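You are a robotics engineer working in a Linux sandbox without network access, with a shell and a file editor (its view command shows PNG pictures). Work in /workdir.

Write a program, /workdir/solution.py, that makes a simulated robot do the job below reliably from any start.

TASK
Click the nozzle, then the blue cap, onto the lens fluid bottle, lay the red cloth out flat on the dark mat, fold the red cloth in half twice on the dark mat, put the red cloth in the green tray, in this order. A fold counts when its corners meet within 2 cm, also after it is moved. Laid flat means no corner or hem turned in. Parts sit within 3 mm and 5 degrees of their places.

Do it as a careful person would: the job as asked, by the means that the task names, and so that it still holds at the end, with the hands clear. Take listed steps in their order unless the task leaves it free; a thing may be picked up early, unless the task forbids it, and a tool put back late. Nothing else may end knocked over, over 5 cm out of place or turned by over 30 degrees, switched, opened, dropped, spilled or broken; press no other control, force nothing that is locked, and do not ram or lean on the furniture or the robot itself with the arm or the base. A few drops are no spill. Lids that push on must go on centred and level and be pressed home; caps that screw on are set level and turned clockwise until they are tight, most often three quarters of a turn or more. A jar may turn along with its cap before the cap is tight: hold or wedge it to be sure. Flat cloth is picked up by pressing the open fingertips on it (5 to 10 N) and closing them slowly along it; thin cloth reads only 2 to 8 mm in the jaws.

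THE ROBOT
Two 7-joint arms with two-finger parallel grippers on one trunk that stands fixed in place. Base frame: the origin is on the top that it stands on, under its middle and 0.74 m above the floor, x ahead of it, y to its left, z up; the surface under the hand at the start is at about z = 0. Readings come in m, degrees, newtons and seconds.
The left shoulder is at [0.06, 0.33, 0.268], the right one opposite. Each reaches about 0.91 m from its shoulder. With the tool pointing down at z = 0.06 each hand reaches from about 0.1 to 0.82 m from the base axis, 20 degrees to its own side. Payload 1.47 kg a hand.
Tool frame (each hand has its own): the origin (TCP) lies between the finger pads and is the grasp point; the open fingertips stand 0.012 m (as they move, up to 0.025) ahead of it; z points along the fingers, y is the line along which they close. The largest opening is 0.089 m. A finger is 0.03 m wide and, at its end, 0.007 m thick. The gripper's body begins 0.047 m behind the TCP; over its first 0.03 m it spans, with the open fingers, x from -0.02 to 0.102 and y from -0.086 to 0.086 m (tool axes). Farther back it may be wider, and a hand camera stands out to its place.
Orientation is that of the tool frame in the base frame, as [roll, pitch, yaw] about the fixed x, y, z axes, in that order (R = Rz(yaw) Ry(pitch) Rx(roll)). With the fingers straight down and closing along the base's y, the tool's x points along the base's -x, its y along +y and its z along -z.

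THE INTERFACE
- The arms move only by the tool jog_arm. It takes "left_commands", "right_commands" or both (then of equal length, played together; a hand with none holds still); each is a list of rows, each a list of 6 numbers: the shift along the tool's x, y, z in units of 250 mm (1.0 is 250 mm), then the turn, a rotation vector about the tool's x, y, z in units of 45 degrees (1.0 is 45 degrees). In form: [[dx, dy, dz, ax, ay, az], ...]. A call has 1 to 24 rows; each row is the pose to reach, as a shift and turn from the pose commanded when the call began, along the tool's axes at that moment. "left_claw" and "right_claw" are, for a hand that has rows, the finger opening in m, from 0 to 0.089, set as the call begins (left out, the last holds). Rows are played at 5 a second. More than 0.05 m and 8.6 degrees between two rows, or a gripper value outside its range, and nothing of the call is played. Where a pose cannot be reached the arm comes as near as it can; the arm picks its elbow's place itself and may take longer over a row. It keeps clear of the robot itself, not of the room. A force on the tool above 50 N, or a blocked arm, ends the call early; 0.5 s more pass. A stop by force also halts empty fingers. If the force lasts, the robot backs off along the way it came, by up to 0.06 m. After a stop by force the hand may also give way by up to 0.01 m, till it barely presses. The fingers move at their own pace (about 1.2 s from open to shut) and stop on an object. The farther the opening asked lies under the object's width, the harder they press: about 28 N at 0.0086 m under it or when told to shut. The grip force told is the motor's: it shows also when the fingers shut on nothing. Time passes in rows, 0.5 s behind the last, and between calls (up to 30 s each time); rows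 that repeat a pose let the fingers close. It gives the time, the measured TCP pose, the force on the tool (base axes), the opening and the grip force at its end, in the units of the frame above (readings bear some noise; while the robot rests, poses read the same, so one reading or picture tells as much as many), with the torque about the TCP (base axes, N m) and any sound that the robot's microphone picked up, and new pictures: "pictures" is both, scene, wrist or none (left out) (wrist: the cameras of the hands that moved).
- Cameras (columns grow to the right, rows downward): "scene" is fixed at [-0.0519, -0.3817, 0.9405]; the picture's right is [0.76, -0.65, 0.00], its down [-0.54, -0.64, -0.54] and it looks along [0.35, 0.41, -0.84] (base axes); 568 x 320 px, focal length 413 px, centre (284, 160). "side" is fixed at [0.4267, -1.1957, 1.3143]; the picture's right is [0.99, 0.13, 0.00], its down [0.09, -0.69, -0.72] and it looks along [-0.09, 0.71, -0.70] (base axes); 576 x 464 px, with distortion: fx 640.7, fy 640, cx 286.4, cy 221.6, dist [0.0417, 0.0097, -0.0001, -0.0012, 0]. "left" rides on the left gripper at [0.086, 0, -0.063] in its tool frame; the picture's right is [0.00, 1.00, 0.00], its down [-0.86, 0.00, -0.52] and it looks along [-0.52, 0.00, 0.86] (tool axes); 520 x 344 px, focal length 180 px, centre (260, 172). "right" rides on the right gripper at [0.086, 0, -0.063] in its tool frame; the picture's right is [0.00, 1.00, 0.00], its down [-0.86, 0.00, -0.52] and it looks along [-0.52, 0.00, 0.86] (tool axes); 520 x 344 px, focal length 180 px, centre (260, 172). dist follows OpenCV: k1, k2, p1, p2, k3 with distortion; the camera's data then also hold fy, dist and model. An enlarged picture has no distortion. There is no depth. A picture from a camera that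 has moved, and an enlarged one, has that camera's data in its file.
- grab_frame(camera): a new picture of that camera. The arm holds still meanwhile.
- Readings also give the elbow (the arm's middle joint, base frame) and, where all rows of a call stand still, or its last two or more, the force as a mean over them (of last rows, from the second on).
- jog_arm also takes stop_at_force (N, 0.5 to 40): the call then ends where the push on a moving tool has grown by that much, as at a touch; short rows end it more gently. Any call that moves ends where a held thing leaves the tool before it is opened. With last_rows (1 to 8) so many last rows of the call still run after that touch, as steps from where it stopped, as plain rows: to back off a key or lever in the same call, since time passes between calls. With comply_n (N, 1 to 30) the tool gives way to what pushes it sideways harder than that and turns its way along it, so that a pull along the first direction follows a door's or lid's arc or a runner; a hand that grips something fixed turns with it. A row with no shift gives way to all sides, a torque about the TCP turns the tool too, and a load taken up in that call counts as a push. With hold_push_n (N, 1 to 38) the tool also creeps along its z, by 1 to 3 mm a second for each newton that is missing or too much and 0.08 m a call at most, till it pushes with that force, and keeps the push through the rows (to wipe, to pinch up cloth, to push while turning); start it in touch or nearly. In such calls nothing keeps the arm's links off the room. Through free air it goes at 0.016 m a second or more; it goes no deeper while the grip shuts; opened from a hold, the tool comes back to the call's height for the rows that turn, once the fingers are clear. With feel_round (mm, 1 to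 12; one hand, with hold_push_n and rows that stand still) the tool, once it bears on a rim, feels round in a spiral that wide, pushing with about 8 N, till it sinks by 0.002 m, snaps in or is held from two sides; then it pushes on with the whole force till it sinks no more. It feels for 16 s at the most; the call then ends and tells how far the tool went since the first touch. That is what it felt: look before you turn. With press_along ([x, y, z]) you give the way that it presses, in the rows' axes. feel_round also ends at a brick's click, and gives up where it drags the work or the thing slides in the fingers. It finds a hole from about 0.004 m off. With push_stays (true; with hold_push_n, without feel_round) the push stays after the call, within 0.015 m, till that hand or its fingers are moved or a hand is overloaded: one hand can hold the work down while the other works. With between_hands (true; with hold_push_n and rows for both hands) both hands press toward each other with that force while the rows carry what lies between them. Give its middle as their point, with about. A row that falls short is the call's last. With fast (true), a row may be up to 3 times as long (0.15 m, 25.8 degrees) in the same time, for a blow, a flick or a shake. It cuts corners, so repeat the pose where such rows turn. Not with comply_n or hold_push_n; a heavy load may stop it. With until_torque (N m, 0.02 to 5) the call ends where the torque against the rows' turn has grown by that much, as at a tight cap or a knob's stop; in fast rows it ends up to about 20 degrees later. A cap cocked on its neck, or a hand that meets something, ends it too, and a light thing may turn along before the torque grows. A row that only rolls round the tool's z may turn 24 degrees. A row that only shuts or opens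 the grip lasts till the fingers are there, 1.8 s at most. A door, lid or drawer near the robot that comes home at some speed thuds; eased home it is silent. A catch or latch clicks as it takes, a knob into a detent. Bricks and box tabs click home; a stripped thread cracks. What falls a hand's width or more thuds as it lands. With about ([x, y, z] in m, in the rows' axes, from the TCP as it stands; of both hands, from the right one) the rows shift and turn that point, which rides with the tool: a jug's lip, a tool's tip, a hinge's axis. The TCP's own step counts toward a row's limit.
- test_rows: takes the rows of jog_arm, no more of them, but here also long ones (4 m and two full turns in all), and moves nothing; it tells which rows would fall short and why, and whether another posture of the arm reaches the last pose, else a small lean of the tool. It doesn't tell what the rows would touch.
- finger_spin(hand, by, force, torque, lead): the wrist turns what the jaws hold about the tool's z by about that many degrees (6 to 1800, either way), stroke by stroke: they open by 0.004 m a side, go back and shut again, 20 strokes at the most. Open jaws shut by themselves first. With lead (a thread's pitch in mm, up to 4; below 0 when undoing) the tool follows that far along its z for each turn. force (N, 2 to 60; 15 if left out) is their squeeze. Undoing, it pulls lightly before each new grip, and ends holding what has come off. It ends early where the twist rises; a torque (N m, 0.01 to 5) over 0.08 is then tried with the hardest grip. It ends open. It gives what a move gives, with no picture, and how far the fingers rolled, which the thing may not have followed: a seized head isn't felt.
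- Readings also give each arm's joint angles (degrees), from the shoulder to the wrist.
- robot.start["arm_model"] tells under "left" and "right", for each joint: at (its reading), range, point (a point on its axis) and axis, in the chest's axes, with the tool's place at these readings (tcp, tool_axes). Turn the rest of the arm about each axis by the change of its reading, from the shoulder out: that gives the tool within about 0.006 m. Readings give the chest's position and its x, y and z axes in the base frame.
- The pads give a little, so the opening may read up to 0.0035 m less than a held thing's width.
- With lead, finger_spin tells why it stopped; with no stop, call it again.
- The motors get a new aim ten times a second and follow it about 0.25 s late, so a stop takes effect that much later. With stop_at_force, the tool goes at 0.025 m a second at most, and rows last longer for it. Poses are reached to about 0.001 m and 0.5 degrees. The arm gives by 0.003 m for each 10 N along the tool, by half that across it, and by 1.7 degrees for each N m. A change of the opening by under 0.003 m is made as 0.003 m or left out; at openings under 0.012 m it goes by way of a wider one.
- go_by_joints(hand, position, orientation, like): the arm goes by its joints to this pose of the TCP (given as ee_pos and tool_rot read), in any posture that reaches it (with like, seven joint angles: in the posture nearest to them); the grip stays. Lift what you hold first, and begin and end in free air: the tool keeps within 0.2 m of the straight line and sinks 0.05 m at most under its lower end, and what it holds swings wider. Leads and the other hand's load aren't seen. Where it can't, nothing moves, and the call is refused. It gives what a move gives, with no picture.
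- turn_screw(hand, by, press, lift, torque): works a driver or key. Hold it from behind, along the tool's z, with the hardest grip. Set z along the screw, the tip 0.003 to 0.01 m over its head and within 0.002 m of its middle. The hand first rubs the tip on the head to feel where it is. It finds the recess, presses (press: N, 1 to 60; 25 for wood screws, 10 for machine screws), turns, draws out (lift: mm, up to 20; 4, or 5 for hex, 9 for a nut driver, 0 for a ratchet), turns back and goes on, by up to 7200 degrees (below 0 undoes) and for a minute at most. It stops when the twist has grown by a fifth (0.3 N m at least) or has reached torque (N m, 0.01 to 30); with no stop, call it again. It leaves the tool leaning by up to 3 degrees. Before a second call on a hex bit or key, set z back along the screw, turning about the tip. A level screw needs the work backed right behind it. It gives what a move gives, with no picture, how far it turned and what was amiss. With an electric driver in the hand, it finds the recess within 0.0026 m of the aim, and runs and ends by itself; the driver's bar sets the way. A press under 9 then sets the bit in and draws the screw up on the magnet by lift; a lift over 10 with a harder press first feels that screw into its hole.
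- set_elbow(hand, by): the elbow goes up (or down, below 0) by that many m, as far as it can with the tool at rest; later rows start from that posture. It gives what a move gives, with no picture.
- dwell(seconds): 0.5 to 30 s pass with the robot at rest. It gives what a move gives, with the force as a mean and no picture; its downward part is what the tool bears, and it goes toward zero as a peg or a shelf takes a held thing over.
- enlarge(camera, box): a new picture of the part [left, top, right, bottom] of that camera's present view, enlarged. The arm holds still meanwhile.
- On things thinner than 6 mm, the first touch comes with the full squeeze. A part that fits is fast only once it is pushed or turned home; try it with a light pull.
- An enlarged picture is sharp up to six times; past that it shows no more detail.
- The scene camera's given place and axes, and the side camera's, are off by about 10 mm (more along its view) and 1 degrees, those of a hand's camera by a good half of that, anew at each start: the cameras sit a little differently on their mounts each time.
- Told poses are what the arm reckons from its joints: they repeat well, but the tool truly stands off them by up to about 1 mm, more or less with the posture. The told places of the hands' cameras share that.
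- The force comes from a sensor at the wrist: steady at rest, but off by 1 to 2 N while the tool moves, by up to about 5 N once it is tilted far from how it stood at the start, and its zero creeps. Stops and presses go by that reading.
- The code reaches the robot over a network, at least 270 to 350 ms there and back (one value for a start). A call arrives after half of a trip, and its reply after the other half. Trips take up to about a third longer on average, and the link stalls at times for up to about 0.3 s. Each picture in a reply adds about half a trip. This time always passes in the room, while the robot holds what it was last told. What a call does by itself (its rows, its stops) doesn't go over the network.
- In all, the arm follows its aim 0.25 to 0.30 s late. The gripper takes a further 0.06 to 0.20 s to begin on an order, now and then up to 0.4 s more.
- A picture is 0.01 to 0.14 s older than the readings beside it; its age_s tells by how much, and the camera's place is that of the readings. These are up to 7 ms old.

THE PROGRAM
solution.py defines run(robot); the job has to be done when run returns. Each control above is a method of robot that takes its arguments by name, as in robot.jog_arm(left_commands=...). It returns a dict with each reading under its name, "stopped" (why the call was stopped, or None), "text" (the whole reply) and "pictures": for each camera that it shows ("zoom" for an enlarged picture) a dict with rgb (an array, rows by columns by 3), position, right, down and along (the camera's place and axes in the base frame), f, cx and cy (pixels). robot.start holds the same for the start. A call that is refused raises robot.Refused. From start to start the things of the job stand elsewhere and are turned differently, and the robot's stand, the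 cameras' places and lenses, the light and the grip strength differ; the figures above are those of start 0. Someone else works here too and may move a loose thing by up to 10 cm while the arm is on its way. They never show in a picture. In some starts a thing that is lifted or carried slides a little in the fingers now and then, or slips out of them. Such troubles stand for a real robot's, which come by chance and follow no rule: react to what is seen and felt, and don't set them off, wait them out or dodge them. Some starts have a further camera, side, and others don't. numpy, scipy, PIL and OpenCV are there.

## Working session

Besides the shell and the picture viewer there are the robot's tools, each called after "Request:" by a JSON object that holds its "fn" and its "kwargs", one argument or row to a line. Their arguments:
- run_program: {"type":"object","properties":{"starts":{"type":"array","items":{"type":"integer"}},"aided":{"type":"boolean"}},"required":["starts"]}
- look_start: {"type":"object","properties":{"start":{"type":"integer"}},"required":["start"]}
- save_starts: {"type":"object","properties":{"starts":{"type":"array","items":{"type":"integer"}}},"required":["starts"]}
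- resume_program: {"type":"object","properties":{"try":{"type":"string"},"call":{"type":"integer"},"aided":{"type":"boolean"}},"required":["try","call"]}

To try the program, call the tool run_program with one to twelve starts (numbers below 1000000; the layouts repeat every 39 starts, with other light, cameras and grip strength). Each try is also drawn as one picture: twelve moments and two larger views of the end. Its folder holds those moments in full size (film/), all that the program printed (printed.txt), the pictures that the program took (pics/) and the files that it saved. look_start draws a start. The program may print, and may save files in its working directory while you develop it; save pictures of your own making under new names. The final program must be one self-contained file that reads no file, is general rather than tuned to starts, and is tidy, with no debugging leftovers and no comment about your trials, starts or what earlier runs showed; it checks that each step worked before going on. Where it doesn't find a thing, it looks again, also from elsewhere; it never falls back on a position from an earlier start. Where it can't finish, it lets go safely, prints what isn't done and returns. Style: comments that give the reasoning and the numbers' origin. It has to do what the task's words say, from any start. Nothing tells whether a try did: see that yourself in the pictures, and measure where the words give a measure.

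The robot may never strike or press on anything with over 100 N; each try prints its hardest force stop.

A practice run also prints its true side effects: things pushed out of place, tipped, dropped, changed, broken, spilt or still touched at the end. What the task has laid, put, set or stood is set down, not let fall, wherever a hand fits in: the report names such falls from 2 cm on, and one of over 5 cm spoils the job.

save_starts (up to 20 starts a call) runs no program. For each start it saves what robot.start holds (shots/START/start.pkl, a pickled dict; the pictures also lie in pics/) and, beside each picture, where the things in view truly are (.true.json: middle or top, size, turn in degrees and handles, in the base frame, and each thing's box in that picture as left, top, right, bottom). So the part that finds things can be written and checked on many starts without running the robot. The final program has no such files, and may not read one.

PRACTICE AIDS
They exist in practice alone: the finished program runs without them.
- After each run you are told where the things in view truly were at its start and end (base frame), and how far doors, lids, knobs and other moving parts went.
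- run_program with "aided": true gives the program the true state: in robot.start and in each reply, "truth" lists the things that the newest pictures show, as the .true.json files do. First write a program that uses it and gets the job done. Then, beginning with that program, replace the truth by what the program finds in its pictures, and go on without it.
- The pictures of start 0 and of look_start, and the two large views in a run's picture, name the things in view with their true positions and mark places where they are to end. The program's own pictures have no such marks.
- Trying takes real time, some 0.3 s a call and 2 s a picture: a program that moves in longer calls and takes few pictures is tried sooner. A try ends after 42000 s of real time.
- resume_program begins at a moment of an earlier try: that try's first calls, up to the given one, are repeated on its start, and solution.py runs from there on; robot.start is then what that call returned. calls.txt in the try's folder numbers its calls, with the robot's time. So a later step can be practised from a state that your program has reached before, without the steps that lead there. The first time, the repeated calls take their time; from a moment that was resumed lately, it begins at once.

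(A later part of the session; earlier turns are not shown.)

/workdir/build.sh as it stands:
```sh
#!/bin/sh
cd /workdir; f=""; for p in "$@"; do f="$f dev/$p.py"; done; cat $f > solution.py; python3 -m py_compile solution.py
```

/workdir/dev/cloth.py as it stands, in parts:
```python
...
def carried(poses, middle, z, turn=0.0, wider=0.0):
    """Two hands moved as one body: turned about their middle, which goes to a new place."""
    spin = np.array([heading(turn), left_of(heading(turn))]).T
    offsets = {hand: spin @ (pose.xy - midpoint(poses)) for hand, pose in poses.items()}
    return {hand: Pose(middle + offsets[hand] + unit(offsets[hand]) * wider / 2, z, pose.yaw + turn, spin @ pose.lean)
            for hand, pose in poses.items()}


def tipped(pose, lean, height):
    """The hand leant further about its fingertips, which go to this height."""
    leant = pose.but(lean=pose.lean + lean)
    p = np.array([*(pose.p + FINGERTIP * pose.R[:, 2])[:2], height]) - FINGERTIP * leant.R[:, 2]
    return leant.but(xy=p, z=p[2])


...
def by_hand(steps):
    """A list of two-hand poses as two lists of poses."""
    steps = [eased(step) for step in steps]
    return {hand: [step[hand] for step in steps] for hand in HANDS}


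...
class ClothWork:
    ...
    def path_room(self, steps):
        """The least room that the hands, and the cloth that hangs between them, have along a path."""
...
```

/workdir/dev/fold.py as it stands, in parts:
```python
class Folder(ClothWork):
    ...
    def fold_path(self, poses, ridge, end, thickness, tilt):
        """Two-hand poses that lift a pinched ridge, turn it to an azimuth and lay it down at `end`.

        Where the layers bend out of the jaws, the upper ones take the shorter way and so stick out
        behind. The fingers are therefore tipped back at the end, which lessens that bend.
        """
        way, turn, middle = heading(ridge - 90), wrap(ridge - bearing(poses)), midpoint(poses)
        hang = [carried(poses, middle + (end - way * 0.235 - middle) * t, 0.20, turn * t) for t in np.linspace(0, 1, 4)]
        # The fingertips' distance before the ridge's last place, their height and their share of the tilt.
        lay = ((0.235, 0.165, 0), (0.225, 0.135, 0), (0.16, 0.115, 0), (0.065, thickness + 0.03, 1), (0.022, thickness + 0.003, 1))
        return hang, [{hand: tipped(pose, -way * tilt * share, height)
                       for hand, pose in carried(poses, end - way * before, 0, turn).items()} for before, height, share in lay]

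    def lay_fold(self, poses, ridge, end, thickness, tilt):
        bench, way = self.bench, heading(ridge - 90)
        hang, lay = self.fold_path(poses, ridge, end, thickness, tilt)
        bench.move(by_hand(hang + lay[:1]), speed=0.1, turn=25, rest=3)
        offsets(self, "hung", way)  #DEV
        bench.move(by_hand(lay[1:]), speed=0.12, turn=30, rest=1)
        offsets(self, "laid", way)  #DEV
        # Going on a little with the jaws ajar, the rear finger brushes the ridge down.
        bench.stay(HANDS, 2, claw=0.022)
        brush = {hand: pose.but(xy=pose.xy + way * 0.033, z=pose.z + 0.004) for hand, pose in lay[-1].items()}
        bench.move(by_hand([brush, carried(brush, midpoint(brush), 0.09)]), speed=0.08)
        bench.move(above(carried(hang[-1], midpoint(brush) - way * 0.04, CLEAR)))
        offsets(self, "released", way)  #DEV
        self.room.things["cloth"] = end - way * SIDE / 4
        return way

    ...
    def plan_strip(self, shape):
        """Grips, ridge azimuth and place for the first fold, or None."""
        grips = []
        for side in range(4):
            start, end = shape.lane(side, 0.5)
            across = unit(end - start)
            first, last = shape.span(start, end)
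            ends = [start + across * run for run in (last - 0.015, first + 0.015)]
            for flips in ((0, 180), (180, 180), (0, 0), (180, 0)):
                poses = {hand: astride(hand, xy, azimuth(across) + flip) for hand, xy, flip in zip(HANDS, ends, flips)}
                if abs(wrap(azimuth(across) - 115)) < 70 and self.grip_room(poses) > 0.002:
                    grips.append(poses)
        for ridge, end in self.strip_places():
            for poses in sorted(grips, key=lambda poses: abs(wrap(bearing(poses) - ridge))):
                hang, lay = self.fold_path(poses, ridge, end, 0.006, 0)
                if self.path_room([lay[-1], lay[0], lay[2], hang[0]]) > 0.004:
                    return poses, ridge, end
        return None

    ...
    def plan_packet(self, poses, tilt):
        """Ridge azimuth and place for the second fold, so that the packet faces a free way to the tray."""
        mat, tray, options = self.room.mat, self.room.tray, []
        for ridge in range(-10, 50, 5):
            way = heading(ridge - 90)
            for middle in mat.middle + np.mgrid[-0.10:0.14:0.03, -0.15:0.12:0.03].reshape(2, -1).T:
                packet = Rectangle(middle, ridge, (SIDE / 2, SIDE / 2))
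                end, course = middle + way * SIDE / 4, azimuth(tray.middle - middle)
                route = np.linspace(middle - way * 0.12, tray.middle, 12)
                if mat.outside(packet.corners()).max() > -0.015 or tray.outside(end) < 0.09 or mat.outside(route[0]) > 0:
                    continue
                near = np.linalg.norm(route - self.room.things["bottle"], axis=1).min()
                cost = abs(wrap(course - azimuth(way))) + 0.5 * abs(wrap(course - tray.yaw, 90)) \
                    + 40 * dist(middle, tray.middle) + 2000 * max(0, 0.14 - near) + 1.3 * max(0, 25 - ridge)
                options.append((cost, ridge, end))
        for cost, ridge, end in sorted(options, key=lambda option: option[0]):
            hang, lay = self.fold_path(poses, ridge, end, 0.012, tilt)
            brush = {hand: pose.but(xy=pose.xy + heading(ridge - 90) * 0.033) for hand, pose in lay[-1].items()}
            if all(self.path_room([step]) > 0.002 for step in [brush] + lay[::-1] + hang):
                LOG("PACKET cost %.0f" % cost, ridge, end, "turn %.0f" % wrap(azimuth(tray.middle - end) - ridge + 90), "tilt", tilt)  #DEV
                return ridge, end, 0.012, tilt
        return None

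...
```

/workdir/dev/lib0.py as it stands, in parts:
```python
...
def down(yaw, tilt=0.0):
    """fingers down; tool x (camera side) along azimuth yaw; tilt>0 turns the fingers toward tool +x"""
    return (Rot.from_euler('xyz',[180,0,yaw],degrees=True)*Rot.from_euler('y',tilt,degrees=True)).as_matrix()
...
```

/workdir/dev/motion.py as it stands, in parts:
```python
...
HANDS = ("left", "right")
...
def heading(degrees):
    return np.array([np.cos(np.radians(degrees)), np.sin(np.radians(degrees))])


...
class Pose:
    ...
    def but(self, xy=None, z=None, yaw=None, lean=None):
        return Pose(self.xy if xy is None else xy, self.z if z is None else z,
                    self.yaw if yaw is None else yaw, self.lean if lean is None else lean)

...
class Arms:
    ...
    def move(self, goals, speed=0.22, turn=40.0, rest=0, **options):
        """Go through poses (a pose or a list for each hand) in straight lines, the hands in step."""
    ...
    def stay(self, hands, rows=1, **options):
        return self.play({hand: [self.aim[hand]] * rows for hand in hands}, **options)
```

```bash
cd /workdir && python3 - <<'E'
s=open('dev/fold.py').read()
s=s.replace('''        return hang, [{hand: tipped(pose, -way * tilt * share, height)
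                       for hand, pose in carried(poses, end - way * before, 0, turn).items()} for before, height, share in lay]
''','''        lay = [{hand: tipped(pose, -way * tilt * share, height) for hand, pose in carried(poses, end - way * before, 0, turn).items()}
               for before, height, share in lay]
        # Going on a little with the jaws ajar, the rear finger brushes the ridge down.
        return hang, lay, {hand: pose.but(xy=pose.xy + way * 0.033, z=pose.z + 0.004) for hand, pose in lay[-1].items()}
''')
s=s.replace('''        hang, lay = self.fold_path(poses, ridge, end, thickness, tilt)
        bench.move(by_hand(hang''','''        hang, lay, brush = self.fold_path(poses, ridge, end, thickness, tilt)
        bench.move(by_hand(hang''')
s=s.replace('''        # Going on a little with the jaws ajar, the rear finger brushes the ridge down.
        bench.stay(HANDS, 2, claw=0.022)
        brush = {hand: pose.but(xy=pose.xy + way * 0.033, z=pose.z + 0.004) for hand, pose in lay[-1].items()}
''','''        bench.stay(HANDS, 2, claw=0.022)
''')
s=s.replace('''                hang, lay = self.fold_path(poses, ridge, end, 0.006, 0)
                if self.path_room([lay[-1], lay[0], lay[2], hang[0]]) > 0.004:''','''                hang, lay, brush = self.fold_path(poses, ridge, end, 0.006, 0)
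                if all(self.path_room([step]) > 0.001 for step in (brush, lay[0], lay[2], hang[0])):''')
s=s.replace('''            hang, lay = self.fold_path(poses, ridge, end, 0.012, tilt)
            brush = {hand: pose.but(xy=pose.xy + heading(ridge - 90) * 0.033) for hand, pose in lay[-1].items()}
''','''            hang, lay, brush = self.fold_path(poses, ridge, end, 0.012, tilt)
''')
open('dev/fold.py','w').write(s)
E
./build.sh motion vision space clothsee things bench assemble cloth flatten fold devtools aid aid2 aid3 r8 && python3 tools/dry.py 034 2>&1 | cut -c1-230
```

```text
0 0.31:p3h(-9) 0.35:pN0 0.47:p30 0.77:p30 0.77:p30 0.93:p23 0.94:p23 0.84:sw 0.87:p32
11 0.31:p3h 0.59:p32 0.96:F1 0.97:F1 0.46:F2 cost 33 25 [0.4256 0.2843] turn -4 tilt 42 0.24:T
12 0.30:p3h 0.35:fetch 0.22:p2h 0.27:p0N 0.40:p10 0.43:p10 0.48:p03 0.81:sw 0.83:sw
14 0.31:p3h 0.52:p32 0.94:sw 0.95:sw 0.96:F1 0.50:p1h 0.72:p12 0.88:sw 0.90:sw 0.90:sw 0.90:sw 0.92:sw 0.91:sw 0.91:sw
16 0.33:p3h 0.60:p32 0.84:p30 0.93:sw 0.94:sw 0.95:sw 0.96:F1 0.53:F2 cost 20 25 [0.3956 0.1943] turn 2 tilt 42 0.28:T
19 0.31:p3h 0.45:p31 0.47:p12 0.71:p32 0.95:sw 0.95:sw 0.95:sw 0.95:sw 0.96:sw
2 0.29:p3h 0.59:p0N 0.72:pN0 0.87:sw 0.89:sw 0.91:sw 0.16:fetch 0.30:p0h 0.30:p2h
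22 0.28:p3h(-10) 0.63:p32 0.96:sw 0.98:sw 0.96:sw 0.94:sw 0.95:sw 0.82:sw 0.83:sw
26 0.31:p3h 0.42:p32 0.93:sw 0.95:sw 0.95:sw 0.95:sw 0.96:F1 0.52:F2 cost 19 25 [0.4556 0.0243] turn -3 tilt 25 0.29:T
4 0.28:p3h 0.31:p2h(-10) 0.70:p12 0.94:sw 0.97:sw 0.97:sw 0.98:sw 0.99:F1 0.51:F2 cost 29 25 [0.4256 0.1143] turn -5 tilt 25 0.27:T
7 0.31:p3h 0.58:p32 0.95:sw 0.97:sw 0.97:F1 0.51:F2 cost 38 25 [0.3756 0.1143] turn -1 tilt 25 0.29:T
9 0.32:p3h 0.57:p32 0.94:sw 0.96:sw 0.95:sw 0.95:sw 0.96:sw 0.96:sw 0.99:sw
```

Request:
{"fn": "run_program", "kwargs": {
  "starts": [1,5,6,8,10,13,15,17,20,24,27,31],
  "aided": true
}}

```text
start 1: the program ran to its end; ended at 675 s after 386 calls; force stops 0; side effects: none; picture: runs/037_start1/film.png
truly, at the start (base frame, m): lens fluid bottle middle [0.261, -0.082, 0.037], turned -107.0 degrees; white dropper nozzle middle [0.107, 0.08, 0.014], turned 165.0 degrees; blue dropper cap middle [0.266, -0.152, 0.01], turned 27.0 degrees; red cloth middle [0.202, -0.256, 0.014], its own corners [[0.13, -0.196, 0.002], [0.093, -0.235, 0.001], [0.185, -0.386, 0.001], [0.312, -0.322, 0.001]], 29% lying open; dark mat top [0.355, 0.23, 0.0], turned 90.0 degrees; cloth tray top [0.499, -0.165, 0.004], turned -78.0 degrees; green tray middle [0.499, -0.165, 0.011], turned -78.0 degrees; pegged wooden platter middle [0.255, -0.57, 0.019], turned -90.0 degrees
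truly, at the end (base frame, m): lens fluid bottle middle [0.258, -0.085, 0.037], turned -109.0 degrees; white dropper nozzle middle [0.258, -0.085, 0.08], turned 131.0 degrees; blue dropper cap middle [0.258, -0.085, 0.088], turned 157.0 degrees; red cloth middle [0.499, -0.16, 0.016], its own corners [[0.408, -0.118, 0.005], [0.415, -0.151, 0.005], [0.457, -0.096, 0.005], [0.452, -0.115, 0.005]], 21% lying open; dark mat top [0.355, 0.23, 0.0], turned 90.0 degrees; cloth tray top [0.499, -0.165, 0.004], turned -78.0 degrees; folded green t-shirt middle [0.255, 0.601, 0.03], turned -89.0 degrees; folded orange t-shirt middle [0.261, 0.607, 0.01], turned -91.0 degrees; green tray middle [0.499, -0.165, 0.011], turned -78.0 degrees; small yellow t-shirt middle [0.538, 0.62, 0.035], its own corners (two of the hem, then the upper outer ends) [[0.441, 0.599, 0.002], [0.531, 0.585, 0.001], [0.61, 0.549, 0.001], [0.504, 0.718, 0.001]], the middle of its top edge [0.636, 0.659, 0.008], 23% lying open
flat6 P30 So44 So69

start 5: the program ran to its end; ended at 709 s after 431 calls; force stops 0; side effects: none; picture: runs/037_start5/film.png
truly, at the start (base frame, m): lens fluid bottle middle [0.129, 0.038, 0.037], turned -63.0 degrees; white dropper nozzle middle [0.327, -0.136, 0.014], turned 64.0 degrees; blue dropper cap middle [0.128, -0.04, 0.01], turned -149.0 degrees; red cloth middle [0.27, -0.279, 0.014], its own corners [[0.184, -0.219, 0.001], [0.226, -0.3, 0.001], [0.275, -0.408, 0.001], [0.384, -0.327, 0.001]], 28% lying open; dark mat top [0.405, 0.18, 0.0], turned 90.0 degrees; cloth tray top [0.523, -0.09, 0.004], turned -84.0 degrees; green tray middle [0.523, -0.09, 0.011], turned -84.0 degrees
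truly, at the end (base frame, m): lens fluid bottle middle [0.13, 0.037, 0.037], turned -63.0 degrees; white dropper nozzle middle [0.13, 0.037, 0.08], turned 107.0 degrees; blue dropper cap middle [0.129, 0.038, 0.089], turned -47.0 degrees; red cloth middle [0.419, 0.224, 0.002], its own corners [[0.275, 0.081, 0.01], [0.566, 0.083, 0.001], [0.55, 0.345, 0.001], [0.272, 0.365, 0.006]], 94% lying open; dark mat top [0.405, 0.18, 0.0], turned 90.0 degrees; cloth tray top [0.523, -0.09, 0.004], turned -84.0 degrees; green tray middle [0.523, -0.09, 0.011], turned -84.0 degrees
EXC

start 6: the program ran to its end; ended at 1006 s after 603 calls; force stops 0; side effects: none; picture: runs/037_start6/film.png
truly, at the start (base frame, m): lens fluid bottle middle [0.087, -0.083, 0.037], turned -135.0 degrees; white dropper nozzle middle [0.427, -0.238, 0.014], turned -159.0 degrees; blue dropper cap middle [0.332, -0.188, 0.01], turned -167.0 degrees; red cloth middle [0.278, -0.404, 0.015], its own corners [[0.204, -0.356, 0.004], [0.234, -0.415, 0.001], [0.267, -0.542, 0.002], [0.395, -0.456, 0.001]], 29% lying open; dark mat top [0.405, 0.08, 0.0], turned 90.0 degrees; cloth tray top [0.594, -0.203, 0.004], turned -88.0 degrees; green tray middle [0.594, -0.203, 0.011], turned -88.0 degrees
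truly, at the end (base frame, m): lens fluid bottle middle [0.086, -0.085, 0.037], turned -139.0 degrees; white dropper nozzle middle [0.086, -0.085, 0.08], turned 177.0 degrees; blue dropper cap middle [0.086, -0.085, 0.088], turned -175.0 degrees; red cloth middle [0.394, 0.089, 0.003], its own corners [[0.312, 0.24, 0.015], [0.516, 0.202, 0.012], [0.513, -0.065, 0.001], [0.306, -0.037, 0.018]], 83% lying open; dark mat top [0.405, 0.08, 0.0], turned 90.0 degrees; cloth tray top [0.594, -0.203, 0.004], turned -88.0 degrees; folded green t-shirt middle [0.305, 0.451, 0.03], turned -89.0 degrees; folded orange t-shirt middle [0.311, 0.457, 0.01], turned -91.0 degrees; green tray middle [0.594, -0.203, 0.011], turned -88.0 degrees; small yellow t-shirt middle [0.588, 0.47, 0.035], its own corners (two of the hem, then the upper outer ends) [[0.491, 0.449, 0.002], [0.581, 0.435, 0.001], [0.66, 0.4, 0.001], [0.554, 0.568, 0.001]], the middle of its top edge [0.686, 0.509, 0.008], 23% lying open
EXC

start 8: the program ran to its end; ended at 803 s after 507 calls; force stops 0; side effects: none; picture: runs/037_start8/film.png
truly, at the start (base frame, m): lens fluid bottle middle [0.139, -0.046, 0.037], turned -142.0 degrees; white dropper nozzle middle [0.318, -0.096, 0.014], turned 142.0 degrees; blue dropper cap middle [0.101, -0.147, 0.01], turned -180.0 degrees; red cloth middle [0.303, -0.299, 0.016], its own corners [[0.217, -0.235, 0.01], [0.269, -0.281, 0.001], [0.283, -0.427, 0.001], [0.428, -0.292, 0.001]], 31% lying open; dark mat top [0.405, 0.18, 0.0], turned 90.0 degrees; cloth tray top [0.548, -0.124, 0.004], turned -74.0 degrees; pegged wooden platter middle [0.305, -0.62, 0.019], turned -90.0 degrees; nylon glide ring middle [0.12, -0.545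, 0.006], turned 90.0 degrees; green tray middle [0.548, -0.124, 0.011], turned -74.0 degrees
truly, at the end (base frame, m): lens fluid bottle middle [0.135, -0.049, 0.037], turned -140.0 degrees; white dropper nozzle middle [0.135, -0.049, 0.08], turned 179.0 degrees; blue dropper cap middle [0.135, -0.049, 0.089], turned 64.0 degrees; red cloth middle [0.538, -0.127, 0.014], its own corners [[0.448, -0.063, 0.005], [0.449, -0.133, 0.005], [0.526, -0.068, 0.005], [0.473, -0.079, 0.006]], 24% lying open; dark mat top [0.405, 0.18, 0.0], turned 90.0 degrees; cloth tray top [0.548, -0.124, 0.004], turned -74.0 degrees; folded green t-shirt middle [0.305, 0.551, 0.03], turned -89.0 degrees; folded orange t-shirt middle [0.311, 0.556, 0.01], turned -91.0 degrees; green tray middle [0.548, -0.124, 0.011], turned -74.0 degrees; small yellow t-shirt middle [0.589, 0.57, 0.035], its own corners (two of the hem, then the upper outer ends) [[0.491, 0.548, 0.002], [0.581, 0.534, 0.001], [0.66, 0.499, 0.001], [0.554, 0.668, 0.001]], the middle of its top edge [0.686, 0.609, 0.008], 23% lying open
flat6 P53 So51 Sc101

start 10: the program ran to its end; ended at 672 s after 423 calls; force stops 0; side effects: none; picture: runs/037_start10/film.png
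truly, at the start (base frame, m): lens fluid bottle middle [0.244, -0.098, 0.037], turned -67.0 degrees; white dropper nozzle middle [0.056, -0.167, 0.014], turned -65.0 degrees; blue dropper cap middle [0.172, -0.03, 0.01], turned 47.0 degrees; red cloth middle [0.238, -0.243, 0.017], its own corners [[0.153, -0.178, 0.005], [0.189, -0.248, 0.001], [0.229, -0.37, 0.001], [0.372, -0.255, 0.001]], 31% lying open; dark mat top [0.355, 0.23, 0.0], turned 90.0 degrees; cloth tray top [0.526, -0.136, 0.004], turned -94.0 degrees; pegged wooden platter middle [0.255, -0.57, 0.019], turned -90.0 degrees; iron carousel foot middle [0.265, -0.825, 0.042], turned -90.0 degrees; red spindle knob middle [0.07, -0.665, 0.01], turned 90.0 degrees; grey lens cup middle [0.07, -0.755, 0.011], turned 90.0 degrees; brass collar middle [0.07, -0.585, 0.004], turned 90.0 degrees; green tray middle [0.526, -0.136, 0.011], turned -94.0 degrees; nylon glide ring middle [0.07, -0.495, 0.006], turned 90.0 degrees; yellow-taped lens middle [0.265, -0.99, 0.024], turned -70.0 degrees; blue-taped lens middle [0.165, -0.99, 0.029], turned -80.0 degrees
truly, at the end (base frame, m): lens fluid bottle middle [0.243, -0.101, 0.037], turned -66.0 degrees; white dropper nozzle middle [0.243, -0.101, 0.08], turned -84.0 degrees; blue dropper cap middle [0.243, -0.1, 0.089], turned 6.0 degrees; red cloth middle [0.53, -0.129, 0.006], its own corners [[0.451, -0.086, 0.017], [0.441, -0.087, 0.006], [0.445, -0.084, 0.011], [0.445, -0.082, 0.012]], 27% lying open; dark mat top [0.355, 0.23, 0.0], turned 90.0 degrees; cloth tray top [0.526, -0.136, 0.004], turned -94.0 degrees; folded green t-shirt middle [0.255, 0.601, 0.03], turned -89.0 degrees; folded orange t-shirt middle [0.261, 0.606, 0.01], turned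 -91.0 degrees; green tray middle [0.526, -0.136, 0.011], turned -94.0 degrees; small yellow t-shirt middle [0.539, 0.62, 0.035], its own corners (two of the hem, then the upper outer ends) [[0.441, 0.598, 0.002], [0.531, 0.584, 0.001], [0.61, 0.549, 0.001], [0.504, 0.718, 0.001]], the middle of its top edge [0.636, 0.659, 0.008], 23% lying open
flat4 P15 So11 V15

start 13: the program ran to its end; ended at 825 s after 453 calls; force stops 0; side effects: none; picture: runs/037_start13/film.png
truly, at the start (base frame, m): lens fluid bottle middle [0.074, -0.145, 0.037], turned -53.0 degrees; white dropper nozzle middle [0.221, -0.095, 0.014], turned -164.0 degrees; blue dropper cap middle [0.138, -0.162, 0.01], turned 97.0 degrees; red cloth middle [0.253, -0.249, 0.016], its own corners [[0.167, -0.185, 0.01], [0.219, -0.231, 0.001], [0.233, -0.377, 0.001], [0.378, -0.242, 0.001]], 31% lying open; dark mat top [0.355, 0.23, 0.0], turned 90.0 degrees; cloth tray top [0.546, -0.085, 0.004], turned -80.0 degrees; green tray middle [0.546, -0.085, 0.011], turned -80.0 degrees
truly, at the end (base frame, m): lens fluid bottle middle [0.07, -0.142, 0.037], turned -54.0 degrees; white dropper nozzle middle [0.07, -0.142, 0.08], turned -149.0 degrees; blue dropper cap middle [0.07, -0.142, 0.088], turned 138.0 degrees; red cloth middle [0.356, 0.223, 0.002], its own corners [[0.481, 0.06, 0.002], [0.211, 0.103, 0.007], [0.238, 0.373, 0.011], [0.515, 0.352, 0.001]], 92% lying open; dark mat top [0.355, 0.23, 0.0], turned 90.0 degrees; cloth tray top [0.546, -0.085, 0.004], turned -80.0 degrees; folded green t-shirt middle [0.255, 0.601, 0.03], turned -89.0 degrees; folded orange t-shirt middle [0.261, 0.607, 0.01], turned -91.0 degrees; green tray middle [0.546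, -0.085, 0.011], turned -80.0 degrees; small yellow t-shirt middle [0.538, 0.62, 0.035], its own corners (two of the hem, then the upper outer ends) [[0.441, 0.599, 0.002], [0.531, 0.585, 0.001], [0.61, 0.549, 0.001], [0.504, 0.718, 0.001]], the middle of its top edge [0.636, 0.659, 0.008], 23% lying open
flat5 none2 badstrip EXC

start 15: the program ran to its end; ended at 541 s after 309 calls; force stops 0; side effects: none; picture: runs/037_start15/film.png
truly, at the start (base frame, m): lens fluid bottle middle [0.134, -0.22, 0.037], turned 87.0 degrees; white dropper nozzle middle [0.225, -0.201, 0.014], turned -90.0 degrees; blue dropper cap middle [0.09, -0.108, 0.01], turned 108.0 degrees; red cloth middle [0.253, -0.349, 0.016], its own corners [[0.167, -0.285, 0.01], [0.219, -0.331, 0.001], [0.233, -0.477, 0.001], [0.378, -0.342, 0.001]], 31% lying open; dark mat top [0.355, 0.13, 0.0], turned 90.0 degrees; cloth tray top [0.478, -0.17, 0.004], turned -106.0 degrees; green tray middle [0.478, -0.17, 0.011], turned -106.0 degrees; pegged wooden platter middle [0.255, -0.67, 0.019], turned -90.0 degrees
truly, at the end (base frame, m): lens fluid bottle middle [0.137, -0.223, 0.037], turned 89.0 degrees; white dropper nozzle middle [0.137, -0.223, 0.08], turned -59.0 degrees; blue dropper cap middle [0.137, -0.223, 0.088], turned 93.0 degrees; red cloth middle [0.482, -0.167, 0.011], its own corners [[0.391, -0.181, 0.005], [0.449, -0.126, 0.005], [0.382, -0.169, 0.005], [0.394, -0.18, 0.005]], 24% lying open; dark mat top [0.355, 0.13, 0.0], turned 90.0 degrees; cloth tray top [0.478, -0.17, 0.004], turned -106.0 degrees; folded green t-shirt middle [0.255, 0.501, 0.03], turned -89.0 degrees; folded orange t-shirt middle [0.261, 0.507, 0.01], turned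 -91.0 degrees; green tray middle [0.478, -0.17, 0.011], turned -106.0 degrees; small yellow t-shirt middle [0.538, 0.52, 0.035], its own corners (two of the hem, then the upper outer ends) [[0.441, 0.499, 0.002], [0.531, 0.485, 0.001], [0.61, 0.449, 0.001], [0.504, 0.618, 0.001]], the middle of its top edge [0.636, 0.559, 0.008], 23% lying open
flat4 P31 So80

start 17: the program ran to its end; ended at 584 s after 347 calls; force stops 0; side effects: none; picture: runs/037_start17/film.png
truly, at the start (base frame, m): lens fluid bottle middle [0.287, -0.046, 0.037], turned -83.0 degrees; white dropper nozzle middle [0.144, -0.125, 0.014], turned 7.0 degrees; blue dropper cap middle [0.267, -0.127, 0.01], turned 111.0 degrees; red cloth middle [0.223, -0.238, 0.018], its own corners [[0.154, -0.159, 0.003], [0.141, -0.24, 0.001], [0.199, -0.38, 0.001], [0.337, -0.26, 0.002]], 30% lying open; dark mat top [0.355, 0.23, 0.0], turned 90.0 degrees; cloth tray top [0.506, -0.099, 0.004], turned -64.0 degrees; window handle middle [0.729, -0.493, 0.537], turned to 0.0 degrees (shut 0.0, open 90.0); green tray middle [0.506, -0.099, 0.011], turned -64.0 degrees; pegged wooden platter middle [0.255, -0.57, 0.019], turned -90.0 degrees
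truly, at the end (base frame, m): lens fluid bottle middle [0.286, -0.05, 0.037], turned -84.0 degrees; white dropper nozzle middle [0.286, -0.05, 0.08], turned -80.0 degrees; blue dropper cap middle [0.286, -0.05, 0.088], turned -92.0 degrees; red cloth middle [0.41, 0.182, 0.005], its own corners [[0.279, 0.248, 0.002], [0.416, 0.038, 0.005], [0.443, 0.042, 0.001], [0.292, 0.251, 0.001]], 46% lying open; dark mat top [0.355, 0.23, 0.0], turned 90.0 degrees; cloth tray top [0.506, -0.099, 0.004], turned -64.0 degrees; green tray middle [0.506, -0.099, 0.011], turned -64.0 degrees; pegged wooden platter middle [0.255, -0.57, 0.019], turned -90.0 degrees
truly, parts that move: window handle turns from 0 (shut) to 90 (open) degrees: 0 at the start, 0 to 0 on the way, 0 at the end
flat9 none2 badstrip

start 20: the program ran to its end; ended at 652 s after 399 calls; force stops 0; side effects: none; picture: runs/037_start20/film.png
truly, at the start (base frame, m): lens fluid bottle middle [0.197, -0.103, 0.037], turned -117.0 degrees; white dropper nozzle middle [0.064, 0.121, 0.014], turned 164.0 degrees; blue dropper cap middle [0.327, -0.097, 0.01], turned -135.0 degrees; red cloth middle [0.253, -0.249, 0.016], its own corners [[0.167, -0.185, 0.01], [0.219, -0.231, 0.001], [0.233, -0.377, 0.001], [0.378, -0.242, 0.001]], 31% lying open; dark mat top [0.355, 0.23, 0.0], turned 90.0 degrees; cloth tray top [0.495, -0.1, 0.004], turned -78.0 degrees; green tray middle [0.495, -0.1, 0.011], turned -78.0 degrees
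truly, at the end (base frame, m): lens fluid bottle middle [0.195, -0.104, 0.037], turned -117.0 degrees; white dropper nozzle middle [0.195, -0.104, 0.08], turned 164.0 degrees; blue dropper cap middle [0.195, -0.104, 0.088], turned -97.0 degrees; red cloth middle [0.488, -0.105, 0.017], its own corners [[0.436, -0.015, 0.005], [0.432, -0.046, 0.008], [0.431, -0.042, 0.009], [0.482, -0.041, 0.005]], 22% lying open; dark mat top [0.355, 0.23, 0.0], turned 90.0 degrees; cloth tray top [0.495, -0.1, 0.004], turned -78.0 degrees; folded green t-shirt middle [0.255, 0.601, 0.03], turned -89.0 degrees; folded orange t-shirt middle [0.261, 0.607, 0.01], turned -91.0 degrees; green tray middle [0.495, -0.1, 0.011], turned -78.0 degrees; small yellow t-shirt middle [0.538, 0.62, 0.035], its own corners (two of the hem, then the upper outer ends) [[0.441, 0.599, 0.002], [0.531, 0.585, 0.001], [0.61, 0.549, 0.001], [0.504, 0.718, 0.001]], the middle of its top edge [0.636, 0.659, 0.008], 23% lying open
flat7 none2 P32 Sc29 Sc53

start 24: the program ran to its end; ended at 255 s after 192 calls; force stops 0; side effects: none; picture: runs/037_start24/film.png
truly, at the start (base frame, m): lens fluid bottle middle [0.247, -0.057, 0.037], turned -21.0 degrees; white dropper nozzle middle [0.322, -0.168, 0.014], turned -26.0 degrees; blue dropper cap middle [0.092, -0.081, 0.01], turned -20.0 degrees; red cloth middle [0.253, -0.249, 0.016], its own corners [[0.167, -0.185, 0.01], [0.219, -0.231, 0.001], [0.233, -0.377, 0.001], [0.378, -0.242, 0.001]], 31% lying open; dark mat top [0.355, 0.23, 0.0], turned 90.0 degrees; cloth tray top [0.515, -0.084, 0.004], turned -56.0 degrees; green tray middle [0.515, -0.084, 0.011], turned -56.0 degrees
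truly, at the end (base frame, m): lens fluid bottle middle [0.322, -0.168, 0.037], turned -15.0 degrees; white dropper nozzle middle [0.322, -0.169, 0.084], turned -26.0 degrees; blue dropper cap middle [0.092, -0.081, 0.01], turned -20.0 degrees; red cloth middle [0.253, -0.249, 0.016], its own corners [[0.167, -0.185, 0.01], [0.219, -0.231, 0.001], [0.233, -0.377, 0.001], [0.378, -0.242, 0.001]], 31% lying open; dark mat top [0.355, 0.23, 0.0], turned 90.0 degrees; cloth tray top [0.515, -0.084, 0.004], turned -56.0 degrees; folded green t-shirt middle [0.255, 0.601, 0.03], turned -89.0 degrees; folded orange t-shirt middle [0.261, 0.607, 0.01], turned -91.0 degrees; small yellow t-shirt middle [0.538, 0.62, 0.035], its own corners (two of the hem, then the upper outer ends) [[0.441, 0.599, 0.002], [0.531, 0.585, 0.001], [0.61, 0.549, 0.001], [0.504, 0.718, 0.001]], the middle of its top edge [0.636, 0.659, 0.008], 23% lying open; green tray middle [0.515, -0.084, 0.011], turned -56.0 degrees
EXC

start 27: the program ran to its end; ended at 669 s after 368 calls; force stops 0; side effects: none; picture: runs/037_start27/film.png
truly, at the start (base frame, m): lens fluid bottle middle [0.23, -0.03, 0.037], turned -138.0 degrees; white dropper nozzle middle [0.295, -0.141, 0.014], turned 81.0 degrees; blue dropper cap middle [0.124, 0.036, 0.01], turned -167.0 degrees; red cloth middle [0.22, -0.261, 0.015], its own corners [[0.142, -0.203, 0.001], [0.155, -0.271, 0.001], [0.229, -0.391, 0.001], [0.336, -0.31, 0.002]], 27% lying open; dark mat top [0.355, 0.23, 0.0], turned 90.0 degrees; cloth tray top [0.497, -0.106, 0.004], turned -69.0 degrees; green tray middle [0.497, -0.106, 0.011], turned -69.0 degrees; pegged wooden platter middle [0.255, -0.57, 0.019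], turned -90.0 degrees; window handle middle [0.729, -0.493, 0.537], turned to 0.0 degrees (shut 0.0, open 90.0)
truly, at the end (base frame, m): lens fluid bottle middle [0.234, -0.031, 0.037], turned -136.0 degrees; white dropper nozzle middle [0.234, -0.031, 0.08], turned 105.0 degrees; blue dropper cap middle [0.234, -0.031, 0.088], turned -145.0 degrees; red cloth middle [0.5, -0.11, 0.01], its own corners [[0.399, -0.064, 0.005], [0.41, -0.135, 0.005], [0.42, -0.084, 0.005], [0.412, -0.092, 0.005]], 27% lying open; dark mat top [0.355, 0.23, 0.0], turned 90.0 degrees; cloth tray top [0.497, -0.106, 0.004], turned -69.0 degrees; folded green t-shirt middle [0.255, 0.601, 0.03], turned -89.0 degrees; folded orange t-shirt middle [0.261, 0.607, 0.01], turned -91.0 degrees; green tray middle [0.497, -0.106, 0.011], turned -69.0 degrees; small yellow t-shirt middle [0.538, 0.62, 0.035], its own corners (two of the hem, then the upper outer ends) [[0.441, 0.599, 0.002], [0.531, 0.585, 0.001], [0.61, 0.549, 0.001], [0.504, 0.718, 0.001]], the middle of its top edge [0.636, 0.659, 0.008], 23% lying open
truly, parts that move: window handle turns from 0 (shut) to 90 (open) degrees: 0 at the start, 0 to 0 on the way, 0 at the end
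flat6 P42 Sc51 So72

start 31: the program ran to its end; ended at 701 s after 378 calls; force stops 0; side effects: none; picture: runs/037_start31/film.png
truly, at the start (base frame, m): lens fluid bottle middle [0.098, 0.026, 0.037], turned -87.0 degrees; white dropper nozzle middle [0.296, -0.107, 0.014], turned -61.0 degrees; blue dropper cap middle [0.172, -0.053, 0.01], turned 162.0 degrees; red cloth middle [0.258, -0.307, 0.016], its own corners [[0.182, -0.226, 0.009], [0.21, -0.287, 0.001], [0.251, -0.443, 0.001], [0.322, -0.288, 0.013]], 27% lying open; dark mat top [0.405, 0.18, 0.0], turned 90.0 degrees; cloth tray top [0.543, -0.151, 0.004], turned -98.0 degrees; green tray middle [0.543, -0.151, 0.011], turned -98.0 degrees
truly, at the end (base frame, m): lens fluid bottle middle [0.097, 0.023, 0.037], turned -87.0 degrees; white dropper nozzle middle [0.097, 0.023, 0.08], turned -61.0 degrees; blue dropper cap middle [0.097, 0.023, 0.088], turned -151.0 degrees; red cloth middle [0.393, 0.15, 0.002], its own corners [[0.529, -0.008, 0.003], [0.241, 0.02, 0.008], [0.257, 0.307, 0.002], [0.537, 0.275, 0.001]], 95% lying open; dark mat top [0.405, 0.18, 0.0], turned 90.0 degrees; cloth tray top [0.543, -0.151, 0.004], turned -98.0 degrees; folded green t-shirt middle [0.305, 0.551, 0.03], turned -89.0 degrees; folded orange t-shirt middle [0.311, 0.557, 0.01], turned -91.0 degrees; green tray middle [0.543, -0.151, 0.011], turned -98.0 degrees; small yellow t-shirt middle [0.588, 0.57, 0.035], its own corners (two of the hem, then the upper outer ends) [[0.491, 0.549, 0.002], [0.581, 0.535, 0.001], [0.66, 0.5, 0.001], [0.554, 0.668, 0.001]], the middle of its top edge [0.686, 0.609, 0.008], 23% lying open
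EXC
```

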